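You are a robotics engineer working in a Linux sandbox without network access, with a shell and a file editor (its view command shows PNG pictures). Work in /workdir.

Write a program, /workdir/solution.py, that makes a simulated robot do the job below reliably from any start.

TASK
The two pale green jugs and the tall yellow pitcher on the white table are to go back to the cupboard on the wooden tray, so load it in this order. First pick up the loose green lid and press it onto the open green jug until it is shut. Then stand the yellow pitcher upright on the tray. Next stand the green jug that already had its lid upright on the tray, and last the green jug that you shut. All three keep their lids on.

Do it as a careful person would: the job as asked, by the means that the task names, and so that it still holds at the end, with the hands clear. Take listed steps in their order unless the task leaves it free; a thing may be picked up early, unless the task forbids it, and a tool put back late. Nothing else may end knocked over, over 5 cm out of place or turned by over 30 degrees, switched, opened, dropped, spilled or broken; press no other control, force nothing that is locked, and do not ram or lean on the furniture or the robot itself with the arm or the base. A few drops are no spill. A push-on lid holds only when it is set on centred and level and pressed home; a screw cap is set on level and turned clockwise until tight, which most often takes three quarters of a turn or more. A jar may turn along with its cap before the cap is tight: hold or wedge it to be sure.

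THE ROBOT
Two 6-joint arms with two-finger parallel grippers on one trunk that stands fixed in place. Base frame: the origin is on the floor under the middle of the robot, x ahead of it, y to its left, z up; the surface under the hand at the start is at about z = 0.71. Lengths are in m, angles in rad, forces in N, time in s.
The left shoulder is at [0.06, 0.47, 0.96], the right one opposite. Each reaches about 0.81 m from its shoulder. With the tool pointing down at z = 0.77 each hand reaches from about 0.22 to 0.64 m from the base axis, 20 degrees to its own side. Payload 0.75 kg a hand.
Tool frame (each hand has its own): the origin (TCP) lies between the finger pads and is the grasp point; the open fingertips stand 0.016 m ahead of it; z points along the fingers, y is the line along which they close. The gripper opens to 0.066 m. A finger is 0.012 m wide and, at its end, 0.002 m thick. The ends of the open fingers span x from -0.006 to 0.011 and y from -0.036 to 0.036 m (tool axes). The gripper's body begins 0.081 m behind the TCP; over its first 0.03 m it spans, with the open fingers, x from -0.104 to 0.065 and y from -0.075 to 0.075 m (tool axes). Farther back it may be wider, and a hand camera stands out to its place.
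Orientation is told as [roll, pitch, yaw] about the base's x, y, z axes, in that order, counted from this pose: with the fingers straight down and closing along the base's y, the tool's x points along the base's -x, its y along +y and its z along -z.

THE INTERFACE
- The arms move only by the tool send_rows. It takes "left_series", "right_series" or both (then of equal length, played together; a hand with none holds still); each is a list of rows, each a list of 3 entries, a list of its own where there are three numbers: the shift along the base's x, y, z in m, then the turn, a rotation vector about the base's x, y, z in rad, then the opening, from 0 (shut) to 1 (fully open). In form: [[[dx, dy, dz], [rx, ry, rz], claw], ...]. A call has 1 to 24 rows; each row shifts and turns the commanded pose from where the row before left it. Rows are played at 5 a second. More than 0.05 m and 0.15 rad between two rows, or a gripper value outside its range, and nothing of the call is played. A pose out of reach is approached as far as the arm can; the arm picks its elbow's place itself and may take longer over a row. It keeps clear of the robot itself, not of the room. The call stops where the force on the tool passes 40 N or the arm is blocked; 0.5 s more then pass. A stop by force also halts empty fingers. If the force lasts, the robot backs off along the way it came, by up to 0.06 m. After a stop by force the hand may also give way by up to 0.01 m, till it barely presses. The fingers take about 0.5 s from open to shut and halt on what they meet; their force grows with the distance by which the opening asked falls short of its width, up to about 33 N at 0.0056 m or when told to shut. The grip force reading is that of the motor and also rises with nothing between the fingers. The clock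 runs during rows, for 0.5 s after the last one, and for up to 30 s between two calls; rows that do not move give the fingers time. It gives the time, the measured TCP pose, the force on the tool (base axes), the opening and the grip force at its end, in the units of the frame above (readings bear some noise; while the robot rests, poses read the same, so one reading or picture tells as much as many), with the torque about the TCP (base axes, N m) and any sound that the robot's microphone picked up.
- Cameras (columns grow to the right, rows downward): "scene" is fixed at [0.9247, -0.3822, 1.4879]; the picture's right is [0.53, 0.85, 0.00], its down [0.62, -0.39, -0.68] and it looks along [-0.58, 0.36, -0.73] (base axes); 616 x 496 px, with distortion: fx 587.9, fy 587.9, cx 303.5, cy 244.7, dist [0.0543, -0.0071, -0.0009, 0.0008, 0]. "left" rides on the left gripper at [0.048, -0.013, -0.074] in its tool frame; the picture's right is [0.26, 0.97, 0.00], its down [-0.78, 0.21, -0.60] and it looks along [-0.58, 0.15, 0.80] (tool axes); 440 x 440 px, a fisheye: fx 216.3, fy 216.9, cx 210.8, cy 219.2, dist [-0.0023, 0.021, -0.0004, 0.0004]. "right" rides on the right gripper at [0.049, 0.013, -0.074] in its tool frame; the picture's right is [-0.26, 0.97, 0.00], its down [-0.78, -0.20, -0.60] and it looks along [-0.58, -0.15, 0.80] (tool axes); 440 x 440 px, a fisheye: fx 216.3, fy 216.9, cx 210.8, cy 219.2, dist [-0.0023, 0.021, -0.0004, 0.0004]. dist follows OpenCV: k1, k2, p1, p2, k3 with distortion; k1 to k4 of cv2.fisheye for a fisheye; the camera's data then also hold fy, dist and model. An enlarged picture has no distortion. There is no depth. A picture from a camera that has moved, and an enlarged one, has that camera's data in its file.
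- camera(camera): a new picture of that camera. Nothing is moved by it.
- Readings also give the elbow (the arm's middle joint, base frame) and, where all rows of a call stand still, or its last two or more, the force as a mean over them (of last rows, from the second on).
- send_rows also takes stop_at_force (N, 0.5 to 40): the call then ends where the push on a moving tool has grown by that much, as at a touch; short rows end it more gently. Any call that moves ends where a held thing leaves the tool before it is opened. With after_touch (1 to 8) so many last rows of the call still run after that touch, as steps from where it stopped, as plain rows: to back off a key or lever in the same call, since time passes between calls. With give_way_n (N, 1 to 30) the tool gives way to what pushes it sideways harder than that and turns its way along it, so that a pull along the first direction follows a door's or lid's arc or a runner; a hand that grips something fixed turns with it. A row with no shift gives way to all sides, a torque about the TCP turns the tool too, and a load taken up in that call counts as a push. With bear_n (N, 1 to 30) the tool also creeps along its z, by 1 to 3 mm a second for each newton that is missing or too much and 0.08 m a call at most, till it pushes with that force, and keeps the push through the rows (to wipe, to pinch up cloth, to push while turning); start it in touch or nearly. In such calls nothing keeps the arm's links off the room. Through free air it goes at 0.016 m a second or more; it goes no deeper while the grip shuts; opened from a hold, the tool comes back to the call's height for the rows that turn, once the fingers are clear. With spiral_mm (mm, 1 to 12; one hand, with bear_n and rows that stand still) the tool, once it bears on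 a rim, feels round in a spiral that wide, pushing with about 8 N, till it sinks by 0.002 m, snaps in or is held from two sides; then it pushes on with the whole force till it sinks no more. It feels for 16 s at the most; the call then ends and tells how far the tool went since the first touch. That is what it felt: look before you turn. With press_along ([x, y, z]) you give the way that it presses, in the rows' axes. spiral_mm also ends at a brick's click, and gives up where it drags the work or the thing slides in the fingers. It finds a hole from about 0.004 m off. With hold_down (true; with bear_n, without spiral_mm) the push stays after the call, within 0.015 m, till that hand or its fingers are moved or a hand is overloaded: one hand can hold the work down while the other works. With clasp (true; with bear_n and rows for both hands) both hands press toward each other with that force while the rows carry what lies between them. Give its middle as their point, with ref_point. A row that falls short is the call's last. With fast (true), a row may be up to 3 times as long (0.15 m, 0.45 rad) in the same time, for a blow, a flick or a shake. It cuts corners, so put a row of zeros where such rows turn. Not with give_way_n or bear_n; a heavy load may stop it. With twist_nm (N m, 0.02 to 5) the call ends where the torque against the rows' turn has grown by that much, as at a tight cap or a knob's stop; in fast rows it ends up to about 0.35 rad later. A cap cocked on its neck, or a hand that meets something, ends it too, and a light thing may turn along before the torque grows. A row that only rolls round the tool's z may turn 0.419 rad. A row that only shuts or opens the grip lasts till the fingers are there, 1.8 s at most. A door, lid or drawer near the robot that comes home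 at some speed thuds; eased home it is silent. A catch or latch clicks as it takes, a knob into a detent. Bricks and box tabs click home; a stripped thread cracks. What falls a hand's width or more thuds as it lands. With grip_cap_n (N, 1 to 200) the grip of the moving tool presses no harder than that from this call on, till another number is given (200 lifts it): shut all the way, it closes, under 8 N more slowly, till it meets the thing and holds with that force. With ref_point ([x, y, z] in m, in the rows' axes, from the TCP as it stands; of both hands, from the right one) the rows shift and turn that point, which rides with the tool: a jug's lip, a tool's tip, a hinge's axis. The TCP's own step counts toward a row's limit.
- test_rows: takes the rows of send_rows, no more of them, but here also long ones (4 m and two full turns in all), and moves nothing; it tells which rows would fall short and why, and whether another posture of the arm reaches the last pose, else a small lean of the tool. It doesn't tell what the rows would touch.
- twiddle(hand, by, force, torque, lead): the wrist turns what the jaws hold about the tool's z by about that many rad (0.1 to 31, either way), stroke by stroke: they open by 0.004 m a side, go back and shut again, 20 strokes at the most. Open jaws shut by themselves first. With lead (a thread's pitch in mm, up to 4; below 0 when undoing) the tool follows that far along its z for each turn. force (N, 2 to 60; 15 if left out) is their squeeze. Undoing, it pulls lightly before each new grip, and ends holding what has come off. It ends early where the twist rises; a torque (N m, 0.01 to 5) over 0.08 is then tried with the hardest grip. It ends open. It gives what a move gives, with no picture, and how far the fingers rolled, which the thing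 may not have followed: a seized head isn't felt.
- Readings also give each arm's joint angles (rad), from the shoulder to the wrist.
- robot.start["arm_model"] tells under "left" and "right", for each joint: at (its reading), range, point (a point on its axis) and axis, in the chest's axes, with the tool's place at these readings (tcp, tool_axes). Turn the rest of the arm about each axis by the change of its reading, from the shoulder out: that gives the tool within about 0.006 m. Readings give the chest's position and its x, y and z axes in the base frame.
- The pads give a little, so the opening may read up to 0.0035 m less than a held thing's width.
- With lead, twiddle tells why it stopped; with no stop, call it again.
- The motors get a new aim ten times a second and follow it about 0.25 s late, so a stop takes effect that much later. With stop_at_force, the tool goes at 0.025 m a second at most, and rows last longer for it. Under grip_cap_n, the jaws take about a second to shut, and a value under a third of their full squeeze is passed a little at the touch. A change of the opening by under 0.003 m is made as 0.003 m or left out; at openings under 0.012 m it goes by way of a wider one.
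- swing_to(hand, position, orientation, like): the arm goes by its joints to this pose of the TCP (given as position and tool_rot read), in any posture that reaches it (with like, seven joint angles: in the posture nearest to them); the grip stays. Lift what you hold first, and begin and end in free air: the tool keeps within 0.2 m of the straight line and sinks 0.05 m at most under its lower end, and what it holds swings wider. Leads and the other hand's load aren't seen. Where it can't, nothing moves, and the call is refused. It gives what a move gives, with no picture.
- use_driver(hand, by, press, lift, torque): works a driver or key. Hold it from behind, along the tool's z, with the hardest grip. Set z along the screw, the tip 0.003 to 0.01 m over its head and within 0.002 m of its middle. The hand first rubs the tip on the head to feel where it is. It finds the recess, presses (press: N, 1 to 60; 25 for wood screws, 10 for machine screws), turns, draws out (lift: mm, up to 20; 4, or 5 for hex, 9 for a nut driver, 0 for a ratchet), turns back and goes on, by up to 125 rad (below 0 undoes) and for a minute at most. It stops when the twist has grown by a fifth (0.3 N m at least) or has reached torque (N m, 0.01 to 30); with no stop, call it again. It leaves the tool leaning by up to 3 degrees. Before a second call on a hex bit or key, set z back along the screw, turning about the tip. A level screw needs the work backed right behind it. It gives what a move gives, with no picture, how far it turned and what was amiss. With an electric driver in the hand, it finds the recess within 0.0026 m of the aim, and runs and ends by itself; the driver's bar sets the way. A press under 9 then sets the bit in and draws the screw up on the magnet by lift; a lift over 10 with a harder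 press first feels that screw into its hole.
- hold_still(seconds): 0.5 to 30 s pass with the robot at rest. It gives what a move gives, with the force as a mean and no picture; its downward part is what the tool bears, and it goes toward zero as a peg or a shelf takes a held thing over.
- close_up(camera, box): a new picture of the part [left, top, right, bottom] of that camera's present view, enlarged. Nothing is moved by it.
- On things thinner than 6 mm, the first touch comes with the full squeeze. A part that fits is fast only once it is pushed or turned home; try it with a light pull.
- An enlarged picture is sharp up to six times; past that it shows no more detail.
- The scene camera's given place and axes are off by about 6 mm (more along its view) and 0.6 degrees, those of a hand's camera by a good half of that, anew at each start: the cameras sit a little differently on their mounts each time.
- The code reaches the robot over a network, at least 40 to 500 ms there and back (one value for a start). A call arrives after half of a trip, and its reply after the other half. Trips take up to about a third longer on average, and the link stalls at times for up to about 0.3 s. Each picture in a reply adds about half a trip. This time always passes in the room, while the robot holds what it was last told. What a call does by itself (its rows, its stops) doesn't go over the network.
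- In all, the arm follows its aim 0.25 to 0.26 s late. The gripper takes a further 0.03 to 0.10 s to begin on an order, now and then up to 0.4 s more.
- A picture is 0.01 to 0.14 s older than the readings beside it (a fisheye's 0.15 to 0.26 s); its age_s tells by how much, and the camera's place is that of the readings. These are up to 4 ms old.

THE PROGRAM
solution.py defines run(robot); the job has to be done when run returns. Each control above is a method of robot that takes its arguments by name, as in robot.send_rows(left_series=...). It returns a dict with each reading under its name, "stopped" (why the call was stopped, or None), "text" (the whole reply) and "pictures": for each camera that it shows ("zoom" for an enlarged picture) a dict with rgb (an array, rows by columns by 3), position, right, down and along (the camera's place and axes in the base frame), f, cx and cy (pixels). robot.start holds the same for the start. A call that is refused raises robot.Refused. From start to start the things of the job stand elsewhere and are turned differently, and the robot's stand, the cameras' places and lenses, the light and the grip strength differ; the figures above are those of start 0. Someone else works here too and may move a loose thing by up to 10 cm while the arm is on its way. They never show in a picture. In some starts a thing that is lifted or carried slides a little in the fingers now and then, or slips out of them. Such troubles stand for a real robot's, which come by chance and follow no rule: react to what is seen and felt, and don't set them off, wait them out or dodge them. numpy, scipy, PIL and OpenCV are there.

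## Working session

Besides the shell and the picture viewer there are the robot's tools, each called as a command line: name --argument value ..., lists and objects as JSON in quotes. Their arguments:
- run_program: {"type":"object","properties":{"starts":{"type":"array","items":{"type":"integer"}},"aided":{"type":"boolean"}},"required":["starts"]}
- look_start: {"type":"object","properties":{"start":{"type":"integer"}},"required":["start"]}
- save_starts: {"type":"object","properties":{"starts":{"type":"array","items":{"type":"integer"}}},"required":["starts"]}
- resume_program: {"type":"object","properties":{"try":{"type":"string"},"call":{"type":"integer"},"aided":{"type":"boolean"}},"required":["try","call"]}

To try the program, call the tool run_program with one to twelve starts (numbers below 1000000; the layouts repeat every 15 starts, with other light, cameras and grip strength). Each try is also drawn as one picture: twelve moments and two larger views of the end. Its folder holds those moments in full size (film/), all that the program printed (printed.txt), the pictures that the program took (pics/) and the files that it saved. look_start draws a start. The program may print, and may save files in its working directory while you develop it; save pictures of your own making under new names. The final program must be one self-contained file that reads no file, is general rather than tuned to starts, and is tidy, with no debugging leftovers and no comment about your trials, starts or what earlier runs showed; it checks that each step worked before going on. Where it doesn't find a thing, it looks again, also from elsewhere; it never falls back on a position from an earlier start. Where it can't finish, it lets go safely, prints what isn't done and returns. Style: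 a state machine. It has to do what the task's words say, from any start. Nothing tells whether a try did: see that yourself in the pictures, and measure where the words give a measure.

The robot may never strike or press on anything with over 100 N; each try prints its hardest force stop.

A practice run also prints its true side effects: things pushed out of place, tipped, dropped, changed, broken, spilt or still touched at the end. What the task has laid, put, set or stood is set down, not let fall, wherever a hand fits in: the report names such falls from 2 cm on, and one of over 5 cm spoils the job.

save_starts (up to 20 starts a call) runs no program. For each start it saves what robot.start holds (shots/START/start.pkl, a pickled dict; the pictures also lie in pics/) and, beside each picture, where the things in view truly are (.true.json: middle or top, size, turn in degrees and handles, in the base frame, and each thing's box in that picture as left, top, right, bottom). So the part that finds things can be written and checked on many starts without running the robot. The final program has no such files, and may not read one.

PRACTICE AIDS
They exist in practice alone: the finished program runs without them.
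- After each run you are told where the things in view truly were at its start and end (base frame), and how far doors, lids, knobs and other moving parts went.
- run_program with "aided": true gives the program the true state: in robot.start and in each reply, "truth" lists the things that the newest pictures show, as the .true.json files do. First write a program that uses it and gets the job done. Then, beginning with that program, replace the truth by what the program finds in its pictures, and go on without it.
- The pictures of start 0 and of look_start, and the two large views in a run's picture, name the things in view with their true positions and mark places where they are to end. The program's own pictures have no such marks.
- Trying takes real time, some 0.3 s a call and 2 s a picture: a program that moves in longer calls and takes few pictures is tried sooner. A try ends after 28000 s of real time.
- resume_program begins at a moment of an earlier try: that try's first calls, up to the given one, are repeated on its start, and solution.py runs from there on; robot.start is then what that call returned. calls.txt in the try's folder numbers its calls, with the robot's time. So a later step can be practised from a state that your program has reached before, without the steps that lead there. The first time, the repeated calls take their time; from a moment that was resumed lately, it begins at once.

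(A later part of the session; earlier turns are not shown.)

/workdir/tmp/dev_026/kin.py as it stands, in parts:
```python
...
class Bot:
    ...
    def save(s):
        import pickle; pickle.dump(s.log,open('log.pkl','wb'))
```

```bash
cd /workdir; sed -n 1,400p solution.py
```

```text
"""Shuts the open jug with the loose lid, then stands the pitcher and both jugs on the tray.

The things are found by matching their outlines in the pictures of all three cameras. One filter keeps their
poses together with the errors of the arms and cameras, so that the hands go where the things are seen. The lid
is pinched by its rib; the vessels are carried by their handles, low and upright. Job is the state machine.
"""
from enum import Enum
from itertools import product

import cv2
import numpy as np
from scipy.spatial.transform import Rotation

TABLE_Z = 0.71
UP = np.array([0.0, 0.0, 1.0])
DOWN = np.diag([-1.0, 1.0, -1.0])


class Setback(Exception):
    """A step did not work out; the state machine decides how to go on."""


# ---------------------------------------------------------------- geometry

def axis_turn(a, i, j):
    R = np.zeros(np.shape(a) + (3, 3)) + np.eye(3)
    R[..., i, i] = R[..., j, j] = np.cos(a)
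    R[..., j, i] = np.sin(a)
    R[..., i, j] = -np.sin(a)
    return R


def rot_y(a):
    return axis_turn(a, 2, 0)


def rot_z(a):
    return axis_turn(a, 0, 1)


def turn(vector):
    return Rotation.from_rotvec(vector).as_matrix()


def turn_vector(matrix):
    return Rotation.from_matrix(matrix).as_rotvec()


def wrap(a, period=2 * np.pi):
    return (a + period / 2) % period - period / 2


def norm(v):
    return np.sqrt(np.sum(np.square(v), axis=-1))


def unit(v):
    return v / (norm(v)[..., None] + 1e-12)


def grid(*axes):
    """All combinations of the values on these axes, as one flat array for each axis."""
    return [values.ravel() for values in np.meshgrid(*axes)]


class Pose:
    """A rigid placement, or an array of them: position p and rotation matrix R."""

    def __init__(self, p=(0, 0, 0), R=np.eye(3)):
        p, R = np.asarray(p, float), np.asarray(R, float)
        shape = np.broadcast_shapes(p.shape[:-1], R.shape[:-2])
        self.p, self.R = np.broadcast_to(p, shape + (3,)), np.broadcast_to(R, shape + (3, 3))

    @staticmethod
    def upright(x, y, z, yaw):
        return Pose(np.stack(np.broadcast_arrays(x, y, z), -1), rot_z(yaw))

    def __getitem__(self, index):
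        return Pose(self.p[index], self.R[index])

    def __matmul__(self, other):
        return Pose(self.p + (self.R @ other.p[..., None])[..., 0], self.R @ other.R)

    def __call__(self, points):
        """Carries points from this frame into the outer one."""
        return points @ np.swapaxes(self.R, -1, -2) + (self.p if self.p.ndim == 1 else self.p[..., None, :])

    def inverse(self):
        back = np.swapaxes(self.R, -1, -2)
        return Pose(-(back @ self.p[..., None])[..., 0], back)

    def shifted(self, shift):
        return Pose(self.p + shift, self.R)

    def nudged(self, step):
        """Shifted by step[:3] and turned about its own origin by step[3:]."""
        return Pose(self.p + step[..., :3], turn(step[..., 3:]) @ self.R)

    def offset_from(self, other):
        """The step that nudges other onto this pose."""
        return np.concatenate([self.p - other.p, turn_vector(self.R @ np.swapaxes(other.R, -1, -2))], -1)

    def line_to(self, other, count):
        return self.nudged(np.linspace(0, 1, count)[:, None] * other.offset_from(self))

    @property
    def yaw(self):
        return np.arctan2(self.R[..., 1, 0] - self.R[..., 0, 1], self.R[..., 0, 0] + self.R[..., 1, 1])


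def pointing(heading, lean, roll=0.0):
    """Tool axes with the fingers leaning from straight down toward a heading."""
    return rot_z(heading) @ rot_y(-np.asarray(lean)) @ DOWN @ rot_z(roll)


# ---------------------------------------------------------------- the arms

MIRROR = {'left': -1, 'right': 1}
UPPER_ARM, FOREARM, HAND, ELBOW_SKEW = 0.3059, 0.300, 0.200, 0.1974
JOINT_LOW = np.array([-3.054, -1.815, 0.035, -3.054, -1.833, -3.054])
JOINT_HIGH = np.array([3.054, 1.2217, 3.107, 3.054, 2.199, 3.054])
JOINT_STIFFNESS = np.array([43.0, 265.0, 227.0, 10.0, 37.0, 10.0])
JOINT_PLAY = np.array([[0.002, 0.012, 0.005, 0.002, 0.002, 0.002],  # the lag that friction causes at once
                       [0.001, 0.006, 0.001, 0.000, 0.001, 0.000]])  # and what it adds on a longer way
PARKED = np.array([-0.3, -0.6, 1.8, 0.0, 1.7, 0.0])
FULL_OPENING = 0.066


def shoulder(side):
    return np.array([0.06, -0.47 * MIRROR[side], 0.96])


def limbs(side, q):
    """The tool's pose, the elbow and the wrist at joint angles q."""
    s = MIRROR[side]
    base = rot_z(s * q[..., 0])
    elbow = shoulder(side) + (base @ rot_y(q[..., 1] + ELBOW_SKEW))[..., 2] * UPPER_ARM
    fore = base @ rot_y(q[..., 1] + q[..., 2])
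    wrist = elbow + fore[..., 2] * FOREARM
    R = fore @ rot_z(s * q[..., 3]) @ rot_y(q[..., 4]) @ rot_z(s * q[..., 5])
    return Pose(wrist + R[..., 2] * HAND, R), elbow, wrist


def forward(side, q):
    return limbs(side, q)[0]


def jacobian(side, q):
    return forward(side, q + 1e-5 * np.eye(6)).offset_from(forward(side, q)).T / 1e-5


def inverse(side, tool, bend):
    """Joint angles with the elbow up and the wrist bent to the side bend (1 or -1); NaN out of reach."""
    s = MIRROR[side]
    x, y, z = np.moveaxis(tool.p - tool.R[..., 2] * HAND - shoulder(side), -1, 0)
    span = np.sqrt(x * x + y * y + z * z)
    bearing, slope = np.arctan2(y, x), np.arctan2(np.hypot(x, y), z)
    with np.errstate(invalid='ignore'):
        upper = slope - np.arccos((UPPER_ARM ** 2 + span ** 2 - FOREARM ** 2) / (2 * UPPER_ARM * span))
        fore = slope + np.arccos((FOREARM ** 2 + span ** 2 - UPPER_ARM ** 2) / (2 * FOREARM * span))
    M = np.swapaxes(rot_z(bearing) @ rot_y(fore), -1, -2) @ tool.R
    return np.stack(np.broadcast_arrays(
        s * bearing, upper - ELBOW_SKEW, fore - upper + ELBOW_SKEW,
        s * np.arctan2(bend * M[..., 1, 2], bend * M[..., 0, 2]),
        bend * np.arccos(np.clip(M[..., 2, 2], -1, 1)),
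        s * np.arctan2(bend * M[..., 2, 1], -bend * M[..., 2, 0])), -1)


def within_limits(q):
    return np.all((q > JOINT_LOW) & (q < JOINT_HIGH), axis=-1)


def sag(q):
    return np.array([0, -0.008 - 0.022 * np.sin(q[1] + ELBOW_SKEW), -0.009, 0, 0, 0])


def paced(path, step):
    """Waypoints along a joint path, at most step apart and easing in and out."""
    along = np.r_[0, np.cumsum(np.abs(np.diff(path, axis=0) * [2, 2, 1.5, 1, 1, 0.7]).max(1) + 1e-9)]
    count = int(np.ceil(along[-1] / step)) + 2 * (along[-1] > step / 2)
    speed = np.minimum(np.minimum(np.arange(1, count + 1), np.arange(count, 0, -1)), 3)
    at = np.cumsum(speed) / speed.sum() * along[-1]
    return np.stack([np.interp(at, along, column) for column in path.T], 1)


class Link:
    """The line to the robot. It keeps the newest readings and what was heard."""

    def __init__(self, robot):
        self.robot = robot
        self.readings = dict(robot.start)
        self.sounds = ''

    def call(self, control, **arguments):
        try:
            reply = getattr(self.robot, control)(**arguments)
        except self.robot.Refused as refusal:
            raise Setback(f'{control} was refused: {refusal}')
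        self.readings.update(reply)
        self.sounds += str(reply.get('heard') or '')
        return reply


class Arm:
    """Drives one arm by its joint readings and makes up for its sag and friction."""

    def __init__(self, link, side):
        self.link, self.side = link, side
        self.claw = 1.0
        self.offsets = np.zeros(6)
        self.command = self.joints + sag(self.joints)
        self.sense = np.zeros((2, 6))  # the way each joint last went, which friction works against

    def reading(self, name):
        return self.link.readings[f'{self.side}_{name}']

    @property
    def read_pose(self):
        return Pose(self.reading('position'), Rotation.from_euler('xyz', self.reading('tool_rot')).as_matrix() @ DOWN)

    @property
    def joints(self):
        """The true joint angles: those read, refined by the finer pose reading, plus their offsets."""
        q = np.delete(self.reading('joint angles'), 2)
        scale = np.array([1, 1, 1, 0.2, 0.2, 0.2])
        J = jacobian(self.side, q) * scale[:, None]
        miss = self.read_pose.offset_from(forward(self.side, q)) * scale
        return q + np.linalg.solve(J.T @ J + 1e-3 * np.eye(6), J.T @ miss) + self.offsets

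    @property
    def bend(self):
        return np.sign(self.joints[4])

    @property
    def opening(self):
        return self.reading('gripper_width')

    @property
    def lag(self):
        """How far the command is ahead of the joints, beyond the usual sag and friction."""
        q = self.joints
        return self.command - q - sag(q) - np.sum(JOINT_PLAY * self.sense, 0)

    def strain(self, free_lag):
        """How much farther the command lies below the tool than it did in free air."""
        return jacobian(self.side, self.joints)[2] @ (free_lag - self.lag)

    def send(self, rows):
        for first in range(0, len(rows), 24):
            reply = self.link.call('send_rows', **{f'{self.side}_series': rows[first:first + 24]})
            if reply['stopped']:
                self.swing(self.joints)
                raise Setback(f'the {self.side} arm was stopped: {reply["stopped"]}')

    def swing(self, q):
        """Goes to the joint angles q by the joints themselves, which also sets the command afresh."""
        self.command, self.sense = q - self.offsets + sag(q), np.zeros((2, 6))
        pose = forward(self.side, self.command)
        self.link.call('swing_to', hand=self.side, position=pose.p.tolist(),
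                       orientation=Rotation.from_matrix(pose.R @ DOWN).as_euler('xyz').tolist(),
                       like=np.insert(self.command, 2, 0).tolist())

    def play(self, commands):
        """Sends joint commands as rows and checks that the arm keeps up with them."""
        for first in range(0, len(commands), 20):
            batch, rows = commands[first:first + 20], []
            poses = forward(self.side, np.vstack([self.command, batch]))
            for step in poses[1:].offset_from(poses[:-1]):
                count = int(max(norm(step[:3]) / 0.049, norm(step[3:]) / 0.149)) + 1
                rows += [[(step[:3] / count).tolist(), (step[3:] / count).tolist(), self.claw]] * count
            self.command = batch[-1]
            self.send(rows)
            if np.abs(self.lag).max() > 0.3:
                self.swing(self.joints)
                raise Setback(f'the {self.side} arm did not follow')

    def follow(self, path, step=0.06):
        """Goes from the present joint angles through those of the path."""
        q, lag, commands = self.joints, self.lag, []
        for waypoint in paced(np.vstack([q, path]), step):
            self.sense = np.clip(self.sense + (waypoint - q) / [[0.001], [0.015]], -1, 1)
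            q = waypoint
            commands.append(q + lag + sag(q) + np.sum(JOINT_PLAY * self.sense, 0))
        self.play(np.array(commands))

    def settle(self, goal, tolerance, tries=10):
        """Creeps on until the tool is within tolerance of where the joint angles goal put it."""
        for _ in range(tries):
            q = self.joints
            miss = forward(self.side, goal).offset_from(forward(self.side, q))
            if max(norm(miss[:3]), 0.15 * norm(miss[3:])) < tolerance:
                break
            self.follow(np.where(np.abs(goal - q) > 0.4 * tolerance * np.array([1, 1, 2, 3, 3, 5]), goal, q))

    def bear_down(self, force):
        """Pushes straight down harder by that many N."""
        self.play([self.command - force * jacobian(self.side, self.joints)[2] / JOINT_STIFFNESS])

    def relax(self, free_lag):
        """Takes back whatever the arm pushes with."""
        self.play(self.command + np.outer([0.5, 1], free_lag - self.lag))

    def grip(self, opening):
        claw = float(np.clip(opening / FULL_OPENING, 0, 1))
        if claw != self.claw:
            self.claw = claw
            self.send([[[0, 0, 0], [0, 0, 0], claw]] * 2)


# ---------------------------------------------------------------- what the things look like
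# A vessel's frame stands under its axis with x toward the handle; the lid's x runs along its rib.

class Part:
    """A convex piece of a thing, the colour cue that marks its outline, and whether it shows the thing's turn."""

    def __init__(self, vertices, cue, pointer=False):
        self.vertices = np.asarray(vertices, float)
        self.cue, self.pointer = cue, pointer


def lathe(*profile, count=60):
    a = np.linspace(0, 2 * np.pi, count, endpoint=False)
    return np.vstack([np.c_[r * np.cos(a), r * np.sin(a), np.full(count, z)] for r, z in profile])


def slab(half_width, *outline):
    return np.array([(x, y, z) for x, z in outline for y in (-half_width, half_width)])


def handle(cue, *sections):
    """Pieces between cross-sections, each given as half width, outer corner and inner corner."""
    return [Part(np.vstack([slab(*a), slab(*b)]), cue, True) for a, b in zip(sections, sections[1:])]


def green_lid(z):
    return Part(lathe((0.0517, z + 0.028), (0.0517, z + 0.034)), 'green')


TRAY_HALF = np.array([0.2, 0.14])
TRAY_FLOOR = 0.009
LID_SEAT = 0.147
JUG_RIM = 0.1726
JUG = [Part(lathe((0.0388, 0), (0.0401, 0.008), (0.050, 0.165)), 'tint')] + handle(
    'tint', (0.0104, (0.05, 0.169), (0.05, 0.154)), (0.0104, (0.0804, 0.169), (0.075, 0.154)),
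    (0.0104, (0.097, 0.1535), (0.0872, 0.150)), (0.0104, (0.0972, 0.105), (0.0914, 0.105)),
    (0.0053, (0.091, 0.0587), (0.0841, 0.0587)))
SHAPES = {
    'tray': [Part(np.vstack([slab(0.138, (-0.199, 0), (0.199, 0)), slab(0.14, (-0.2, 0.0434), (0.2, 0.0434))]), 'wood')]
    + [Part(np.vstack([slab(0.14, (0.2 * s, 0.0434), (0.189 * s, 0.0434)),
                       slab(0.065, (0.2 * s, 0.062), (0.189 * s, 0.062))]), 'wood') for s in (-1, 1)],
    'lid': [green_lid(0), Part(lathe((0.0488, 0), (0.0495, 0.028)), 'green'),
            Part(slab(0.005, (-0.017, 0.038), (-0.017, 0.052), (0.017, 0.052), (0.017, 0.038)), 'shade', True)],
    'open jug': [Part(lathe((0.0522, JUG_RIM)), 'rim')] + JUG,
    'shut jug': [green_lid(LID_SEAT)] + JUG,
    'pitcher': [Part(lathe((0.0687, 0.232), (0.0687, 0.238), (0.066, 0.2417)), 'yellow'),
                Part(lathe((0.048, 0), (0.0548, 0.008), (0.0682, 0.228)), 'yellow'),
                Part([(-0.077, 0, 0.231), (-0.062, 0.028, 0.231), (-0.062, -0.028, 0.231), (-0.064, 0, 0.19)],
                     'yellow')]
    + handle('yellow', (0.0102, (0.064, 0.2236), (0.064, 0.2105)), (0.0102, (0.1006, 0.2236), (0.095, 0.2105)),
             (0.0102, (0.1188, 0.207), (0.107, 0.203)), (0.0102, (0.113, 0.115), (0.1045, 0.115)),
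             (0.0102, (0.0888, 0.0678), (0.0833, 0.0693)), (0.0102, (0.058, 0.0505), (0.058, 0.0541))),
}
DISCS = {'lid': (0.0517, 0.033), 'open jug': (0.0522, JUG_RIM), 'shut jug': (0.0517, LID_SEAT + 0.032),
         'pitcher': (0.0687, 0.236)}  # radius and height of the round top


def fingers(opening, grown=False):
    """The two finger blades in the tool frame; grown, they also cover their carriages."""
    sections = [(0.016, (-0.0015, 0.0082), (0, 0.002)), (-0.04, (-0.021, 0.0197), (0.0053, 0.0255))]
    if grown:
        sections += [(-0.045, (-0.021, 0.02), (0.002, 0.036)), (-0.07, (-0.021, 0.02), (0.0, 0.036))]
    blade = np.array([(x, y + opening / 2, z) for z, xs, ys in sections for x in xs for y in ys])
    return [Part(blade * [1, s, 1], 'dark') for s in (-1, 1)]


def arm_balls(side, q, opening):
    """Balls that cover an arm (centres, radii): 16 for the fingers, the rest of the hand, 9 from the wrist back."""
    hand = np.array(
        [(x, s * (opening / 2 + y), z, r) for x, y, z, r in (
            (0.003, 0.001, 0.012, 0.005), (0.002, 0.004, -0.003, 0.007), (-0.006, 0.010, -0.02, 0.008),
            (0.008, 0.010, -0.02, 0.008), (-0.011, 0.016, -0.04, 0.011), (0.01, 0.016, -0.04, 0.011),
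            (-0.006, 0.02, -0.062, 0.016), (0.006, 0.02, -0.062, 0.016)) for s in (-1, 1)]
        + [(x, y, -0.098, 0.02) for y in (-0.059, -0.03, 0, 0.03, 0.059) for x in (-0.008, 0.008)]
        + [(-0.085, 0, -0.105, 0.034), (-0.045, 0, -0.12, 0.02), (0.054, 0.014 * MIRROR[side], -0.082, 0.014),
           (0, 0, -0.13, 0.032), (0, 0, -0.165, 0.032)])
    tool, elbow, wrist = limbs(side, q)
    links = [wrist + (elbow - wrist) * t for t in np.linspace(0, 1, 7)] \
        + [elbow + (shoulder(side) - elbow) * t for t in (0.2, 0.4)]
    centres = np.concatenate([tool(hand[:, :3]), np.stack(links, -2)], -2)
    return centres, np.r_[hand[:, 3], np.full(len(links), 0.04)]


# ---------------------------------------------------------------- reading pictures

CUES = {  # weights on log R, G, B; the step across an outline that counts as clear; how true the shape is (m)
    'wood': ((1.0, -1.0, 0.0), 0.15, 0.0006),
    'green': ((-1.0, 1.0, 0.0), 0.10, 0.0003),
    'yellow': ((-0.5, 1.0, -0.5), 0.15, 0.0010),
    'tint': ((-0.58, 1.0, -0.42), 0.035, 0.0012),
    'rim': ((-0.2, 0.9, -0.2), 0.04, 0.0004),
```

run_program --starts '[150015,271516,333347,405018,527269,604520,718506,825007,936008,48009,163510,285011]'

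```text
start 150015: the program ran to its end; ended at 337 s after 239 calls; force stops 0; side effects: none; picture: runs/027_start150015/film.png
truly, at the start (base frame, m): jug middle [0.38, -0.235, 0.797], turned -90.0 degrees; pitcher middle [0.589, -0.225, 0.826], turned -90.0 degrees; tray top [0.49, -0.005, 0.719], turned 0.0 degrees; jug middle [0.35, 0.243, 0.797], turned 164.0 degrees; pitcher lid middle [0.61, -0.225, 0.938], turned -90.0 degrees; jug lid middle [0.344, 0.224, 0.882], turned 164.0 degrees; jug lid middle [0.43, -0.005, 0.745], turned -90.0 degrees; wooden tray middle [0.49, -0.005, 0.741], turned 0.0 degrees
truly, at the end (base frame, m): jug middle [0.354, -0.074, 0.806], turned -60.0 degrees; pitcher middle [0.572, -0.054, 0.835], turned -63.0 degrees; tray top [0.49, -0.005, 0.719], turned 0.0 degrees; jug middle [0.458, 0.064, 0.806], turned -142.0 degrees

start 271516: the program ran to its end; ended at 501 s after 291 calls; force stops 0; side effects: none; picture: runs/027_start271516/film.png
truly, at the start (base frame, m): jug middle [0.431, -0.374, 0.797], turned -90.0 degrees; pitcher middle [0.639, -0.364, 0.826], turned -90.0 degrees; tray top [0.54, -0.144, 0.719], turned 0.0 degrees; jug middle [0.402, 0.113, 0.797], turned 146.0 degrees; jug lid middle [0.391, 0.097, 0.882], turned 146.0 degrees; jug lid middle [0.48, -0.144, 0.745], turned -90.0 degrees; pitcher lid middle [0.66, -0.364, 0.938], turned -90.0 degrees; wooden tray middle [0.54, -0.144, 0.741], turned 0.0 degrees
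truly, at the end (base frame, m): jug middle [0.405, -0.208, 0.806], turned -76.0 degrees; pitcher middle [0.625, -0.196, 0.835], turned -50.0 degrees; tray top [0.54, -0.144, 0.719], turned 0.0 degrees; jug middle [0.522, -0.065, 0.806], turned 166.0 degrees

start 333347: the program ran to its end; ended at 386 s after 253 calls; force stops 0; side effects: none; picture: runs/027_start333347/film.png
truly, at the start (base frame, m): jug middle [0.338, -0.14, 0.797], turned -135.0 degrees; pitcher middle [0.493, -0.281, 0.826], turned -135.0 degrees; tray top [0.578, -0.055, 0.719], turned -45.0 degrees; jug middle [0.662, 0.242, 0.797], turned -34.0 degrees; pitcher lid middle [0.508, -0.296, 0.938], turned -135.0 degrees; jug lid middle [0.536, -0.013, 0.745], turned -135.0 degrees; wooden tray middle [0.578, -0.055, 0.741], turned -45.0 degrees
truly, at the end (base frame, m): jug middle [0.441, 0.0, 0.806], turned -125.0 degrees; pitcher middle [0.604, -0.156, 0.835], turned -75.0 degrees; tray top [0.578, -0.055, 0.719], turned -45.0 degrees; jug middle [0.6, -0.01, 0.806], turned -34.0 degrees

start 405018: the program ran to its end; ended at 382 s after 248 calls; force stops 0; side effects: none; picture: runs/027_start405018/film.png
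truly, at the start (base frame, m): jug middle [0.431, -0.272, 0.797], turned -90.0 degrees; pitcher middle [0.639, -0.262, 0.826], turned -90.0 degrees; tray top [0.54, -0.042, 0.719], turned 0.0 degrees; jug middle [0.391, 0.214, 0.797], turned -105.0 degrees; jug lid middle [0.41, 0.209, 0.882], turned -105.0 degrees; jug lid middle [0.48, -0.042, 0.745], turned -90.0 degrees; pitcher lid middle [0.66, -0.262, 0.938], turned -90.0 degrees; wooden tray middle [0.54, -0.042, 0.741], turned 0.0 degrees
truly, at the end (base frame, m): jug middle [0.402, -0.107, 0.806], turned -75.0 degrees; pitcher middle [0.621, -0.085, 0.835], turned -75.0 degrees; tray top [0.54, -0.042, 0.719], turned 0.0 degrees; jug middle [0.5, 0.026, 0.806], turned -106.0 degrees

start 527269: the program ran to its end; ended at 399 s after 264 calls; force stops 0; side effects: none; picture: runs/027_start527269/film.png
truly, at the start (base frame, m): jug middle [0.43, -0.328, 0.797], turned -90.0 degrees; pitcher middle [0.639, -0.318, 0.826], turned -90.0 degrees; tray top [0.54, -0.098, 0.719], turned 0.0 degrees; jug middle [0.402, 0.233, 0.797], turned -67.0 degrees; jug lid middle [0.42, 0.241, 0.882], turned -67.0 degrees; jug lid middle [0.48, -0.098, 0.745], turned -90.0 degrees; wooden tray middle [0.54, -0.098, 0.741], turned 0.0 degrees; pitcher lid middle [0.66, -0.318, 0.938], turned -90.0 degrees
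truly, at the end (base frame, m): jug middle [0.405, -0.164, 0.806], turned -61.0 degrees; pitcher middle [0.62, -0.141, 0.835], turned -76.0 degrees; tray top [0.54, -0.098, 0.719], turned 0.0 degrees; jug middle [0.497, -0.035, 0.806], turned -98.0 degrees
insert: the right arm was stopped: stopped in row 13 (right hand): the held thing left the tool; the commanded pose is now the measured one

start 604520: the program ran to its end; ended at 445 s after 239 calls; force stops 0; side effects: none; picture: runs/027_start604520/film.png
truly, at the start (base frame, m): jug middle [0.43, -0.39, 0.797], turned -90.0 degrees; pitcher middle [0.639, -0.38, 0.826], turned -90.0 degrees; tray top [0.54, -0.16, 0.719], turned 0.0 degrees; jug middle [0.422, 0.142, 0.797], turned 143.0 degrees; jug lid middle [0.41, 0.127, 0.882], turned 143.0 degrees; pitcher lid middle [0.66, -0.38, 0.938], turned -90.0 degrees; jug lid middle [0.48, -0.16, 0.745], turned -90.0 degrees; wooden tray middle [0.54, -0.16, 0.741], turned 0.0 degrees
truly, at the end (base frame, m): jug middle [0.405, -0.228, 0.806], turned -61.0 degrees; pitcher middle [0.639, -0.203, 0.835], turned -77.0 degrees; tray top [0.54, -0.16, 0.719], turned 0.0 degrees; jug middle [0.523, -0.081, 0.806], turned 158.0 degrees; jug lid middle [0.422, -0.218, 0.891], turned -42.0 degrees

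start 718506: the program ran to its end; ended at 373 s after 243 calls; force stops 0; side effects: none; picture: runs/027_start718506/film.png
truly, at the start (base frame, m): jug middle [0.381, -0.237, 0.797], turned -90.0 degrees; pitcher middle [0.589, -0.227, 0.826], turned -90.0 degrees; tray top [0.49, -0.007, 0.719], turned 0.0 degrees; jug middle [0.322, 0.268, 0.797], turned 114.0 degrees; pitcher lid middle [0.61, -0.227, 0.938], turned -90.0 degrees; jug lid middle [0.304, 0.26, 0.882], turned 114.0 degrees; jug lid middle [0.43, -0.007, 0.745], turned -90.0 degrees; wooden tray middle [0.49, -0.007, 0.741], turned 0.0 degrees
truly, at the end (base frame, m): jug middle [0.353, -0.071, 0.806], turned -74.0 degrees; pitcher middle [0.571, -0.051, 0.835], turned -78.0 degrees; tray top [0.49, -0.007, 0.719], turned 0.0 degrees; jug middle [0.487, 0.062, 0.806], turned 113.0 degrees

start 825007: the program ran to its end; ended at 402 s after 247 calls; force stops 0; side effects: none; picture: runs/027_start825007/film.png
truly, at the start (base frame, m): jug middle [0.302, -0.095, 0.797], turned -135.0 degrees; pitcher middle [0.456, -0.235, 0.826], turned -135.0 degrees; tray top [0.542, -0.01, 0.719], turned -45.0 degrees; jug middle [0.611, 0.333, 0.797], turned 129.0 degrees; pitcher lid middle [0.471, -0.25, 0.938], turned -135.0 degrees; jug lid middle [0.499, 0.033, 0.745], turned -135.0 degrees; jug lid middle [0.596, 0.32, 0.882], turned 129.0 degrees
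truly, at the end (base frame, m): jug middle [0.402, 0.043, 0.806], turned -124.0 degrees; pitcher middle [0.566, -0.111, 0.835], turned -76.0 degrees; tray top [0.542, -0.01, 0.719], turned -45.0 degrees; jug middle [0.58, 0.061, 0.806], turned 127.0 degrees

start 936008: the program ran to its end; ended at 403 s after 249 calls; force stops 0; side effects: none; picture: runs/027_start936008/film.png
truly, at the start (base frame, m): jug middle [0.431, -0.334, 0.797], turned -90.0 degrees; pitcher middle [0.639, -0.324, 0.826], turned -90.0 degrees; tray top [0.54, -0.104, 0.719], turned 0.0 degrees; jug middle [0.374, 0.235, 0.797], turned 159.0 degrees; jug lid middle [0.367, 0.217, 0.882], turned 159.0 degrees; pitcher lid middle [0.66, -0.324, 0.938], turned -90.0 degrees; jug lid middle [0.48, -0.104, 0.745], turned -90.0 degrees; wooden tray middle [0.54, -0.104, 0.741], turned 0.0 degrees
truly, at the end (base frame, m): jug middle [0.403, -0.169, 0.806], turned -75.0 degrees; pitcher middle [0.623, -0.147, 0.835], turned -75.0 degrees; tray top [0.54, -0.104, 0.719], turned 0.0 degrees; jug middle [0.518, -0.028, 0.806], turned 173.0 degrees

start 48009: the program ran to its end; ended at 423 s after 252 calls; force stops 0; side effects: none; picture: runs/027_start48009/film.png
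truly, at the start (base frame, m): jug middle [0.43, -0.394, 0.797], turned -90.0 degrees; pitcher middle [0.639, -0.384, 0.826], turned -90.0 degrees; jug middle [0.393, 0.135, 0.797], turned -132.0 degrees; jug lid middle [0.407, 0.122, 0.882], turned -132.0 degrees; jug lid middle [0.48, -0.164, 0.745], turned -90.0 degrees; pitcher lid middle [0.66, -0.384, 0.938], turned -90.0 degrees; wooden tray middle [0.54, -0.164, 0.741], turned 0.0 degrees
truly, at the end (base frame, m): jug middle [0.408, -0.23, 0.806], turned -76.0 degrees; pitcher middle [0.619, -0.21, 0.835], turned -78.0 degrees; tray top [0.54, -0.164, 0.719], turned 0.0 degrees; jug middle [0.503, -0.102, 0.806], turned -93.0 degrees; jug lid middle [0.427, -0.225, 0.891], turned -63.0 degrees

start 163510: the program ran to its end; ended at 367 s after 234 calls; force stops 0; side effects: none; picture: runs/027_start163510/film.png
truly, at the start (base frame, m): jug middle [0.43, -0.303, 0.797], turned -90.0 degrees; pitcher middle [0.639, -0.293, 0.826], turned -90.0 degrees; tray top [0.54, -0.073, 0.719], turned 0.0 degrees; jug middle [0.386, 0.224, 0.797], turned -46.0 degrees; jug lid middle [0.4, 0.238, 0.882], turned -46.0 degrees; pitcher lid middle [0.66, -0.293, 0.938], turned -90.0 degrees; jug lid middle [0.48, -0.073, 0.745], turned -90.0 degrees; wooden tray middle [0.54, -0.073, 0.741], turned 0.0 degrees
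truly, at the end (base frame, m): jug middle [0.404, -0.142, 0.806], turned -59.0 degrees; pitcher middle [0.62, -0.116, 0.835], turned -76.0 degrees; tray top [0.54, -0.073, 0.719], turned 0.0 degrees; jug middle [0.511, 0.002, 0.806], turned -152.0 degrees

start 285011: the program ran to its end; ended at 404 s after 248 calls; force stops 0; side effects: none; picture: runs/027_start285011/film.png
truly, at the start (base frame, m): jug middle [0.296, -0.101, 0.797], turned -135.0 degrees; pitcher middle [0.45, -0.241, 0.826], turned -135.0 degrees; tray top [0.536, -0.016, 0.719], turned -45.0 degrees; jug middle [0.692, 0.332, 0.797], turned 111.0 degrees; pitcher lid middle [0.465, -0.256, 0.938], turned -135.0 degrees; jug lid middle [0.494, 0.027, 0.745], turned -135.0 degrees; wooden tray middle [0.536, -0.016, 0.741], turned -45.0 degrees; jug lid middle [0.674, 0.325, 0.882], turned 111.0 degrees
truly, at the end (base frame, m): jug middle [0.397, 0.039, 0.806], turned -126.0 degrees; pitcher middle [0.562, -0.116, 0.835], turned -71.0 degrees; tray top [0.536, -0.016, 0.719], turned -45.0 degrees; jug middle [0.581, 0.042, 0.806], turned 90.0 degrees
```

View /workdir/runs/027_start527269/film.png

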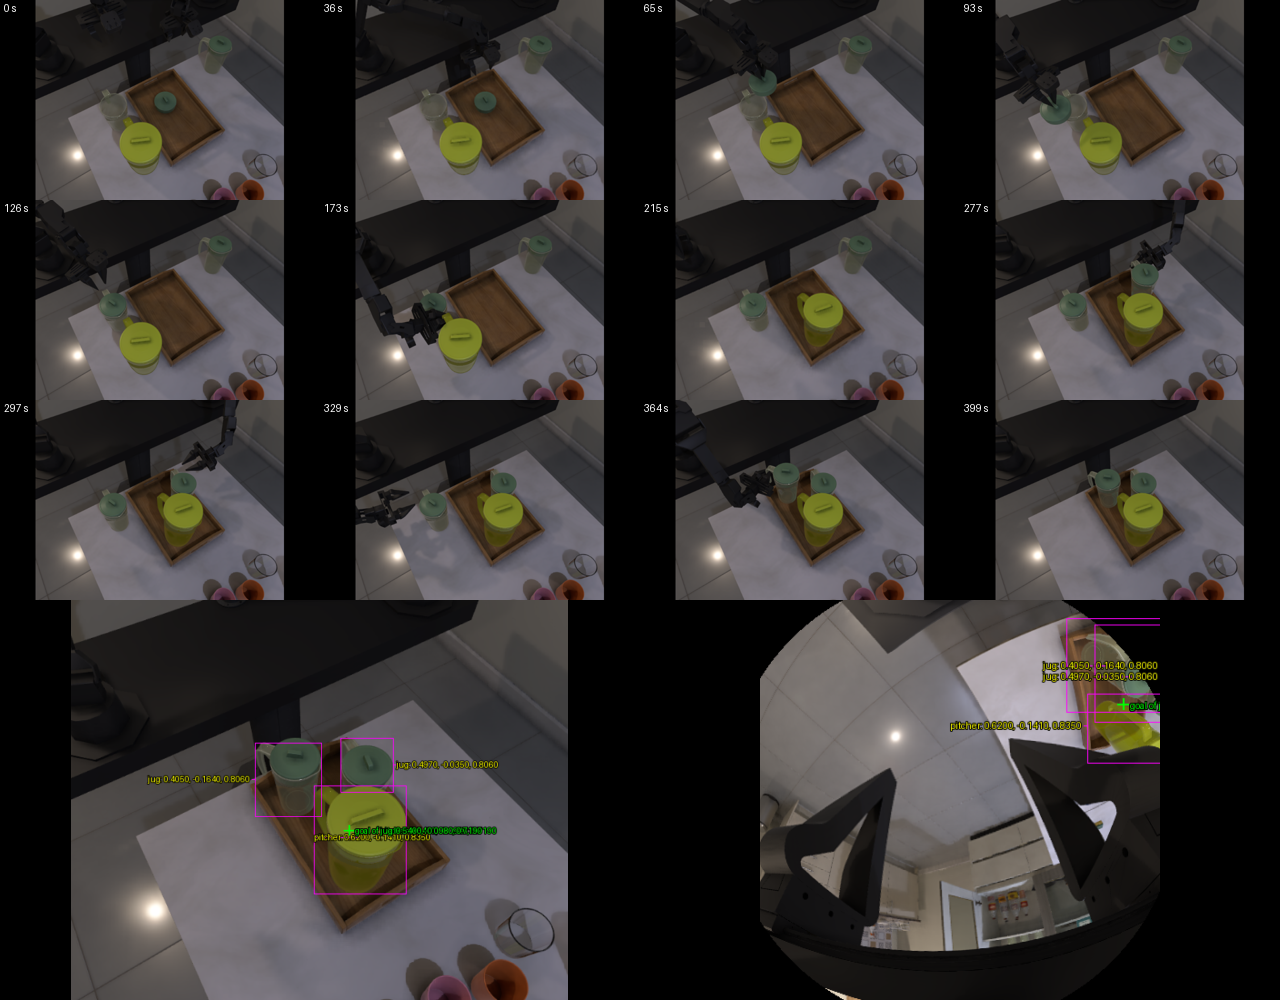

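```bash
cd /workdir/runs/027_start527269; ls; cat printed.txt; sed -n 40,125p calls.txt | cut -c1-220; ls pics | head -80
```

```text
calls.txt
film
film.png
pics
printed.txt
solution.py
insert: the right arm was stopped: stopped in row 13 (right hand): the held thing left the tool; the commanded pose is now the measured one
40 64.8 s send_rows
41 64.9 s camera
42 65.6 s close_up
43 66.2 s camera
44 70.0 s send_rows
45 70.8 s swing_to
46 72.0 s send_rows
47 73.6 s send_rows
48 74.4 s send_rows
49 75.2 s send_rows
50 76.1 s send_rows
51 77.0 s send_rows
52 77.8 s send_rows
53 78.6 s send_rows
54 79.4 s send_rows
55 80.4 s send_rows
56 81.3 s send_rows
57 82.1 s send_rows
58 82.9 s send_rows
59 84.0 s send_rows
60 85.3 s send_rows
61 87.5 s send_rows
62 87.6 s camera
63 88.2 s close_up
64 88.8 s camera
65 92.4 s send_rows
66 92.5 s camera
67 93.1 s close_up
68 93.7 s camera
69 97.5 s send_rows
70 99.1 s send_rows
71 99.9 s send_rows
72 100.8 s send_rows
73 101.6 s send_rows
74 101.7 s camera
75 102.4 s close_up
76 102.9 s camera
77 104.2 s send_rows
78 105.1 s send_rows
79 106.0 s send_rows
80 106.8 s send_rows
81 107.6 s send_rows
82 108.5 s send_rows
83 109.4 s send_rows
84 110.2 s send_rows
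85 111.0 s send_rows
86 111.8 s send_rows
87 112.7 s send_rows
88 113.5 s send_rows
89 114.3 s send_rows
90 115.3 s send_rows
91 116.2 s send_rows
92 117.0 s send_rows
93 118.0 s send_rows
94 118.8 s send_rows
95 119.6 s send_rows
96 120.7 s send_rows
97 121.9 s send_rows
98 125.4 s send_rows
99 125.5 s camera
100 126.2 s close_up
101 126.7 s camera
102 132.7 s send_rows
103 136.7 s send_rows
104 136.9 s camera
105 147.8 s send_rows
106 147.9 s camera
107 149.2 s close_up
108 150.4 s camera
109 153.7 s send_rows
110 153.8 s camera
111 155.1 s close_up
112 156.3 s camera
113 158.9 s send_rows
114 160.4 s send_rows
115 162.2 s send_rows
116 162.3 s camera
117 163.8 s close_up
118 165.1 s camera
119 168.3 s send_rows
120 169.8 s send_rows
121 171.0 s send_rows
122 172.8 s send_rows
123 172.9 s camera
124 173.5 s close_up
125 174.2 s camera
000_left.json
000_left.png
000_right.json
000_right.png
000_scene.json
000_scene.png
009_scene.json
009_scene.png
010_zoom.json
010_zoom.png
011_zoom.json
011_zoom.png
013_zoom.json
013_zoom.png
014_zoom.json
014_zoom.png
015_zoom.json
015_zoom.png
018_right.json
018_right.png
020_right.json
020_right.png
023_scene.json
023_scene.png
024_zoom.json
024_zoom.png
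025_right.json
025_right.png
027_scene.json
027_scene.png
028_zoom.json
028_zoom.png
029_right.json
029_right.png
035_scene.json
035_scene.png
036_zoom.json
036_zoom.png
037_right.json
037_right.png
043_scene.json
043_scene.png
044_zoom.json
044_zoom.png
045_right.json
045_right.png
049_scene.json
049_scene.png
050_zoom.json
050_zoom.png
051_right.json
051_right.png
074_scene.json
074_scene.png
075_zoom.json
075_zoom.png
076_right.json
076_right.png
078_scene.json
078_scene.png
079_zoom.json
079_zoom.png
080_right.json
080_right.png
087_scene.json
087_scene.png
088_zoom.json
088_zoom.png
089_right.json
089_right.png
115_scene.json
115_scene.png
116_zoom.json
116_zoom.png
117_right.json
117_right.png
121_right.json
121_right.png
124_scene.json
124_scene.png
```

```bash
cd /workdir/runs/027_start527269; python3 - <<'E'
from PIL import Image, ImageDraw
names=['050_zoom','051_right','075_zoom','076_right','079_zoom','088_zoom','089_right','116_zoom','117_right']
W=420
im=Image.new('RGB',(W*3,W*3))
for i,n in enumerate(names):
    a=Image.open(f'pics/{n}.png').convert('RGB'); a.thumbnail((W,W)); 
    a=a.point(lambda v:min(255,int(v*1.5)))
    ImageDraw.Draw(a).text((4,4),n,fill=(255,255,0))
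    im.paste(a,((i%3)*W,(i//3)*W))
im.save('/workdir/tmp/slip527269.png')
E
ls film
```

```text
00_0s.png
01_36s.png
02_65s.png
03_93s.png
04_126s.png
05_173s.png
06_215s.png
07_277s.png
08_297s.png
09_329s.png
10_364s.png
11_399s.png
```

View /workdir/tmp/slip527269.png

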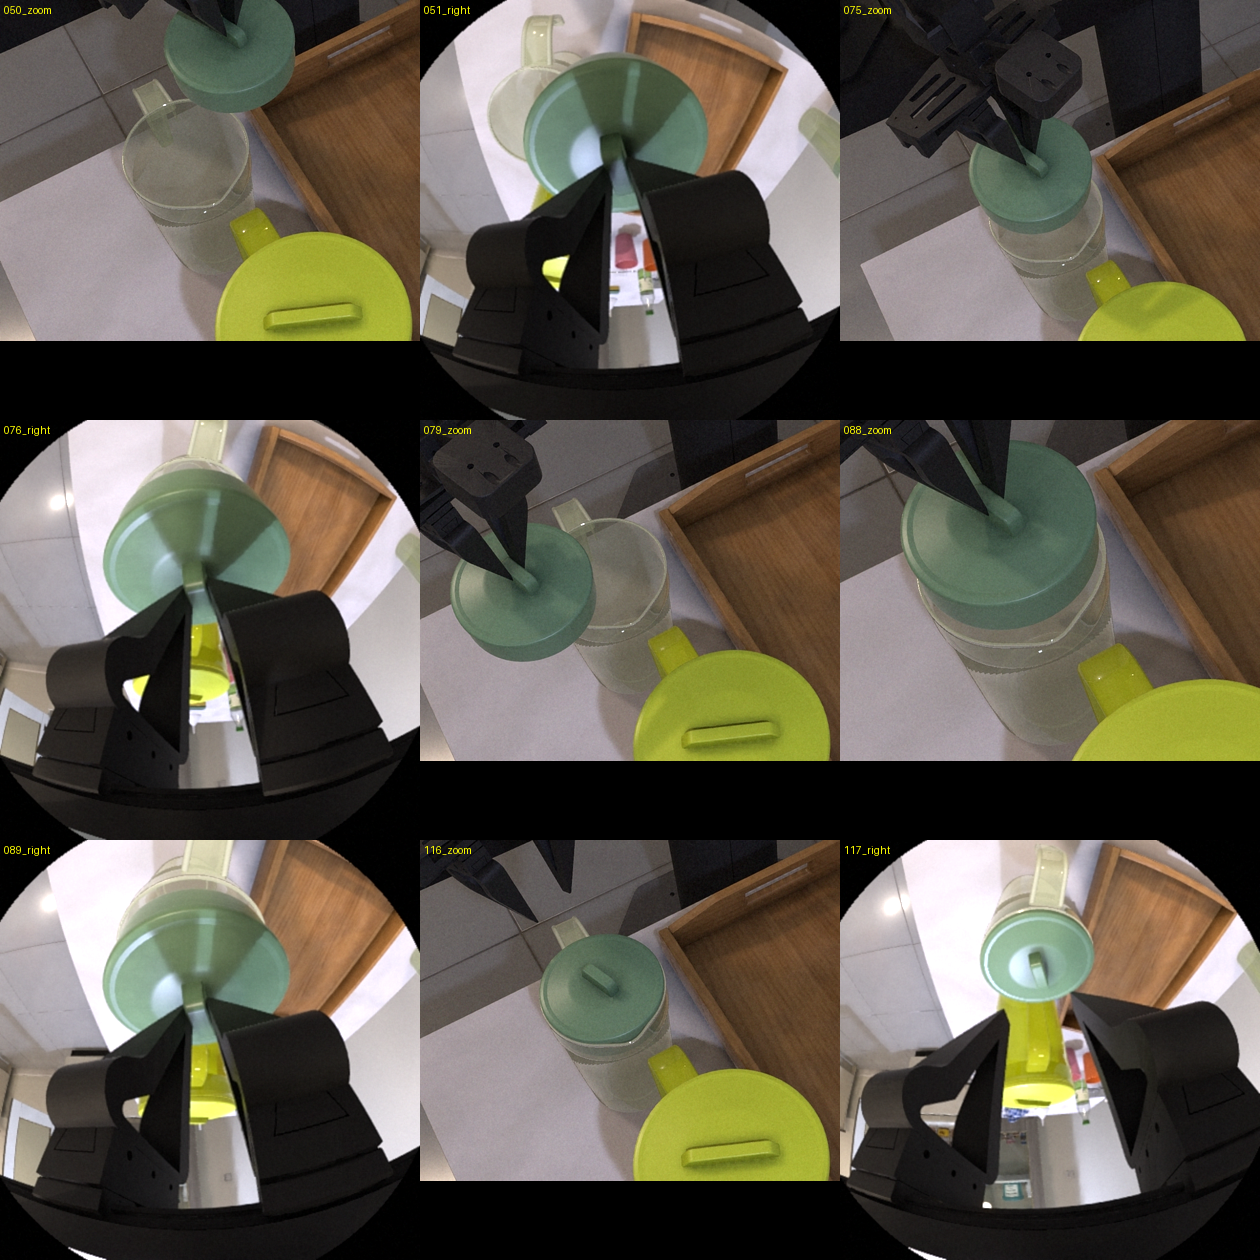

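```bash
cd /workdir/runs/027_start527269; python3 - <<'E'
from PIL import Image, ImageDraw
names=['037_right','045_right','051_right','076_right','044_zoom','050_zoom']
W=440
im=Image.new('RGB',(W*3,W*2))
for i,n in enumerate(names):
    a=Image.open(f'pics/{n}.png').convert('RGB')
    if 'right' in n: a=a.crop((90,30,330,270)).resize((W,W),Image.LANCZOS)
    else:
        w,h=a.size
        a=a.crop((w*0.3,h*0.1,w*0.3+h*0.6,h*0.7) if n=='044_zoom' else (w*0.33,0,w*0.33+h*0.5,h*0.5)).resize((W,W),Image.LANCZOS).point(lambda v:min(255,int(v*2)))
    ImageDraw.Draw(a).text((4,4),n,fill=(255,0,0))
    im.paste(a,((i%3)*W,(i//3)*W))
im.save('/workdir/tmp/slip527269b.png')
E
sed -n 25,45p calls.txt; cat /workdir/dev/t_dbg.py; cat /workdir/dev/mk.sh
```

```text
25 43.6 s send_rows
26 45.0 s send_rows
27 47.1 s send_rows
28 47.9 s send_rows
29 48.0 s camera
30 48.6 s close_up
31 49.4 s camera
32 51.7 s send_rows
33 53.4 s send_rows
34 54.6 s send_rows
35 56.8 s send_rows
36 57.0 s camera
37 57.6 s close_up
38 58.0 s camera
39 63.4 s send_rows
40 64.8 s send_rows
41 64.9 s camera
42 65.6 s close_up
43 66.2 s camera
44 70.0 s send_rows
45 70.8 s swing_to

# ---- practice-only logging
import pickle, copy, time, os
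np.set_printoptions(suppress=True,linewidth=200,precision=4)
T0=time.time(); SNAPS=[]; TRACE=[]; CUR={'state':'start','n':0,'truth':[],'pic':None}
_call=Link.call
def _logged(self,control,**a):
    if time.time()-T0>WATCH-30: raise KeyboardInterrupt('practice watchdog')
    o=_call(self,control,**a); CUR['n']+=1
    if o.get('truth') is not None and control in('camera','close_up'): CUR['truth']=o['truth']
    if control in('camera','close_up'): CUR['pic']=list(o['pictures'].values())[0]
    else:
        job=CUR.get('job'); arm=job.arm if job else None
        if arm: TRACE.append(dict(n=CUR['n'],state=CUR['state'],t=o['time'],side=arm.side,q=arm.joints,cmd=arm.command.copy(),tool=job.tool.p,f=arm.reading('force'),w=arm.opening,heard=o.get('heard'),stopped=o['stopped'],off=arm.offsets.copy()))
        if o.get('heard'): print('   heard',o['heard'],'call',CUR['n'],'t',o['time'])
    return o
Link.call=_logged
Pose.tilt=property(lambda s:np.arccos(np.clip(s.R[...,2,2],-1,1)))
def true_pose(w,name):
    kind={'tray':'wooden tray','lid':'jug lid','pitcher':'pitcher'}.get(name,'jug'); p=w.pose(name); best=None
    for t in CUR['truth']:
        if t['name']!=kind: continue
        y=np.radians(t['yaw']-(0 if name=='tray' else 90)); c=np.array(t['centre'],float)
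        c[:2]-={'pitcher':0.021,'jug':0.0195}.get(kind,0)*np.array([np.cos(y),np.sin(y)]); c[2]-={'pitcher':0.116,'jug':0.0865,'jug lid':0.026,'wooden tray':0.031}[kind]
        if norm(c-p.p)<0.13 and(best is None or norm(c-p.p)<norm(best[0]-p.p)): best=(c,y,t.get('tilt',0))
    return best
def overlay(w,v,gain=1.5):
    sc=w.stage(v,w.state); im=np.clip(CUR['pic']['rgb']*gain,0,255).astype(np.uint8).copy()
    for o in outlines(v,sc,list(sc)):
        for p in v.project(sc[o.name][1](o.points)): cv2.circle(im,tuple(np.round(p*16).astype(int)),12,(255,0,0) if o.part.cue!='tint' else (0,0,255),-1,cv2.LINE_AA,4)
    return im
def snapshot(w):
    return dict(state=w.state.copy(),cov=w.cov.copy(),shapes=dict(w.shapes),things={n:dict(t.__dict__,anchor=(t.anchor.p.copy(),t.anchor.R.copy())) for n,t in w.things.items()},
      readings={k:v for k,v in w.arms['left'].link.readings.items() if k not in('pictures','truth','text','arm_model')},focus=w.focus,last=copy.deepcopy(w.last_joints),mounts={s:(m.p.copy(),m.R.copy()) for s,m in w.mounts.items()})
_absorb=World.absorb
def _abs(self,view):
    snap=snapshot(self); t0=time.process_time(); seen=_absorb(self,view); k=len(SNAPS)
    pic=dict(CUR['pic']); pic['rgb']=cv2.imencode('.png',pic['rgb'])[1]
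    SNAPS.append(dict(snap,pic=pic,side=view.side,truth=CUR['truth'],step=CUR['state'],seen=seen))
    cv2.imwrite('o%03d.jpg'%k,overlay(self,view)[...,::-1])
    o=[]
    for n in self.things:
        t=true_pose(self,n); p=self.pose(n); s=('+' if n in seen else '-')+{'lidded jug':'J','open jug':'O','lid':'L','tray':'T','pitcher':'P'}[n]+('' if self.things[n].turn_known else '?')
        if t is not None and (n in seen or self.things[n].carrier):
            d=(p.p-t[0])*1000; s+='(%.1f %.1f%s %.0f)'%(d[0],d[1],' z%.1f t%.1f/%.1f'%(d[2],np.degrees(p.tilt),t[2]) if self.things[n].carrier else '',np.degrees(wrap(p.yaw-t[1],np.pi if n in('lid','tray') else 2*np.pi)))
        o.append(s)
    print('  o%03d %s %.1fs'%(k,view.side or 'scene',time.process_time()-t0),' '.join(o))
    return seen
World.absorb=_abs
def _wrap(name):
    f=getattr(Job,name)
    def g(self):
        CUR['state']=name; CUR['job']=self; print('%s %s call %d t %.0f'%(name.upper(),self.name,CUR['n'],self.link.readings['time']),'w %.4f'%self.arm.opening if self.arm else '')
        return f(self)
    setattr(Job,name,g)
for _s in State:
    if _s is not State.DONE: _wrap(_s.value)
_cg=Job.choose_grasp
def _cg2(self):
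    g=_cg(self); print('   grasp',g.side,g.bend,'lean %.0f'%np.degrees(np.arccos(-g.hold.R[2,2])),'U' if g.hold.R[2,0]>0 else 'd','skew %.0f'%np.degrees((g.hold@g.grip).yaw),'rib' if norm(g.hold.p[:2])<.05 else 'handle','v %.1f'%g.value); return g
Job.choose_grasp=_cg2
_desc=Job.descend
def _desc2(self,*a):
    lag=self.arm.lag; r=_desc(self,*a); print('   descend below %.1f strain %.1f'%(r*1000,self.arm.strain(lag)*1000)); return r
Job.descend=_desc2
_run=run
def run(robot):
    import sys,io,traceback
    out=sys.stdout; sys.stdout=buf=open('log.txt','w',buffering=1)
    try: _run(robot)
    except BaseException: traceback.print_exc(file=buf)
    finally:
        sys.stdout=out; buf.close(); pickle.dump((SNAPS,TRACE),open('log.pkl','wb'))
        L=open('log.txt').read().splitlines(); print('\n'.join([l for l in L if l[:1].islower() or l.startswith(('Not','Trace'))][-8:]))
#!/bin/bash
# usage: mk.sh seconds files...
cd /workdir; w=$1; shift
( echo "WATCH=$w"; cat dev/wd.py; for f in "$@"; do cat dev/$f; echo; done ) > solution.py
python3 -m py_compile solution.py && echo built
```

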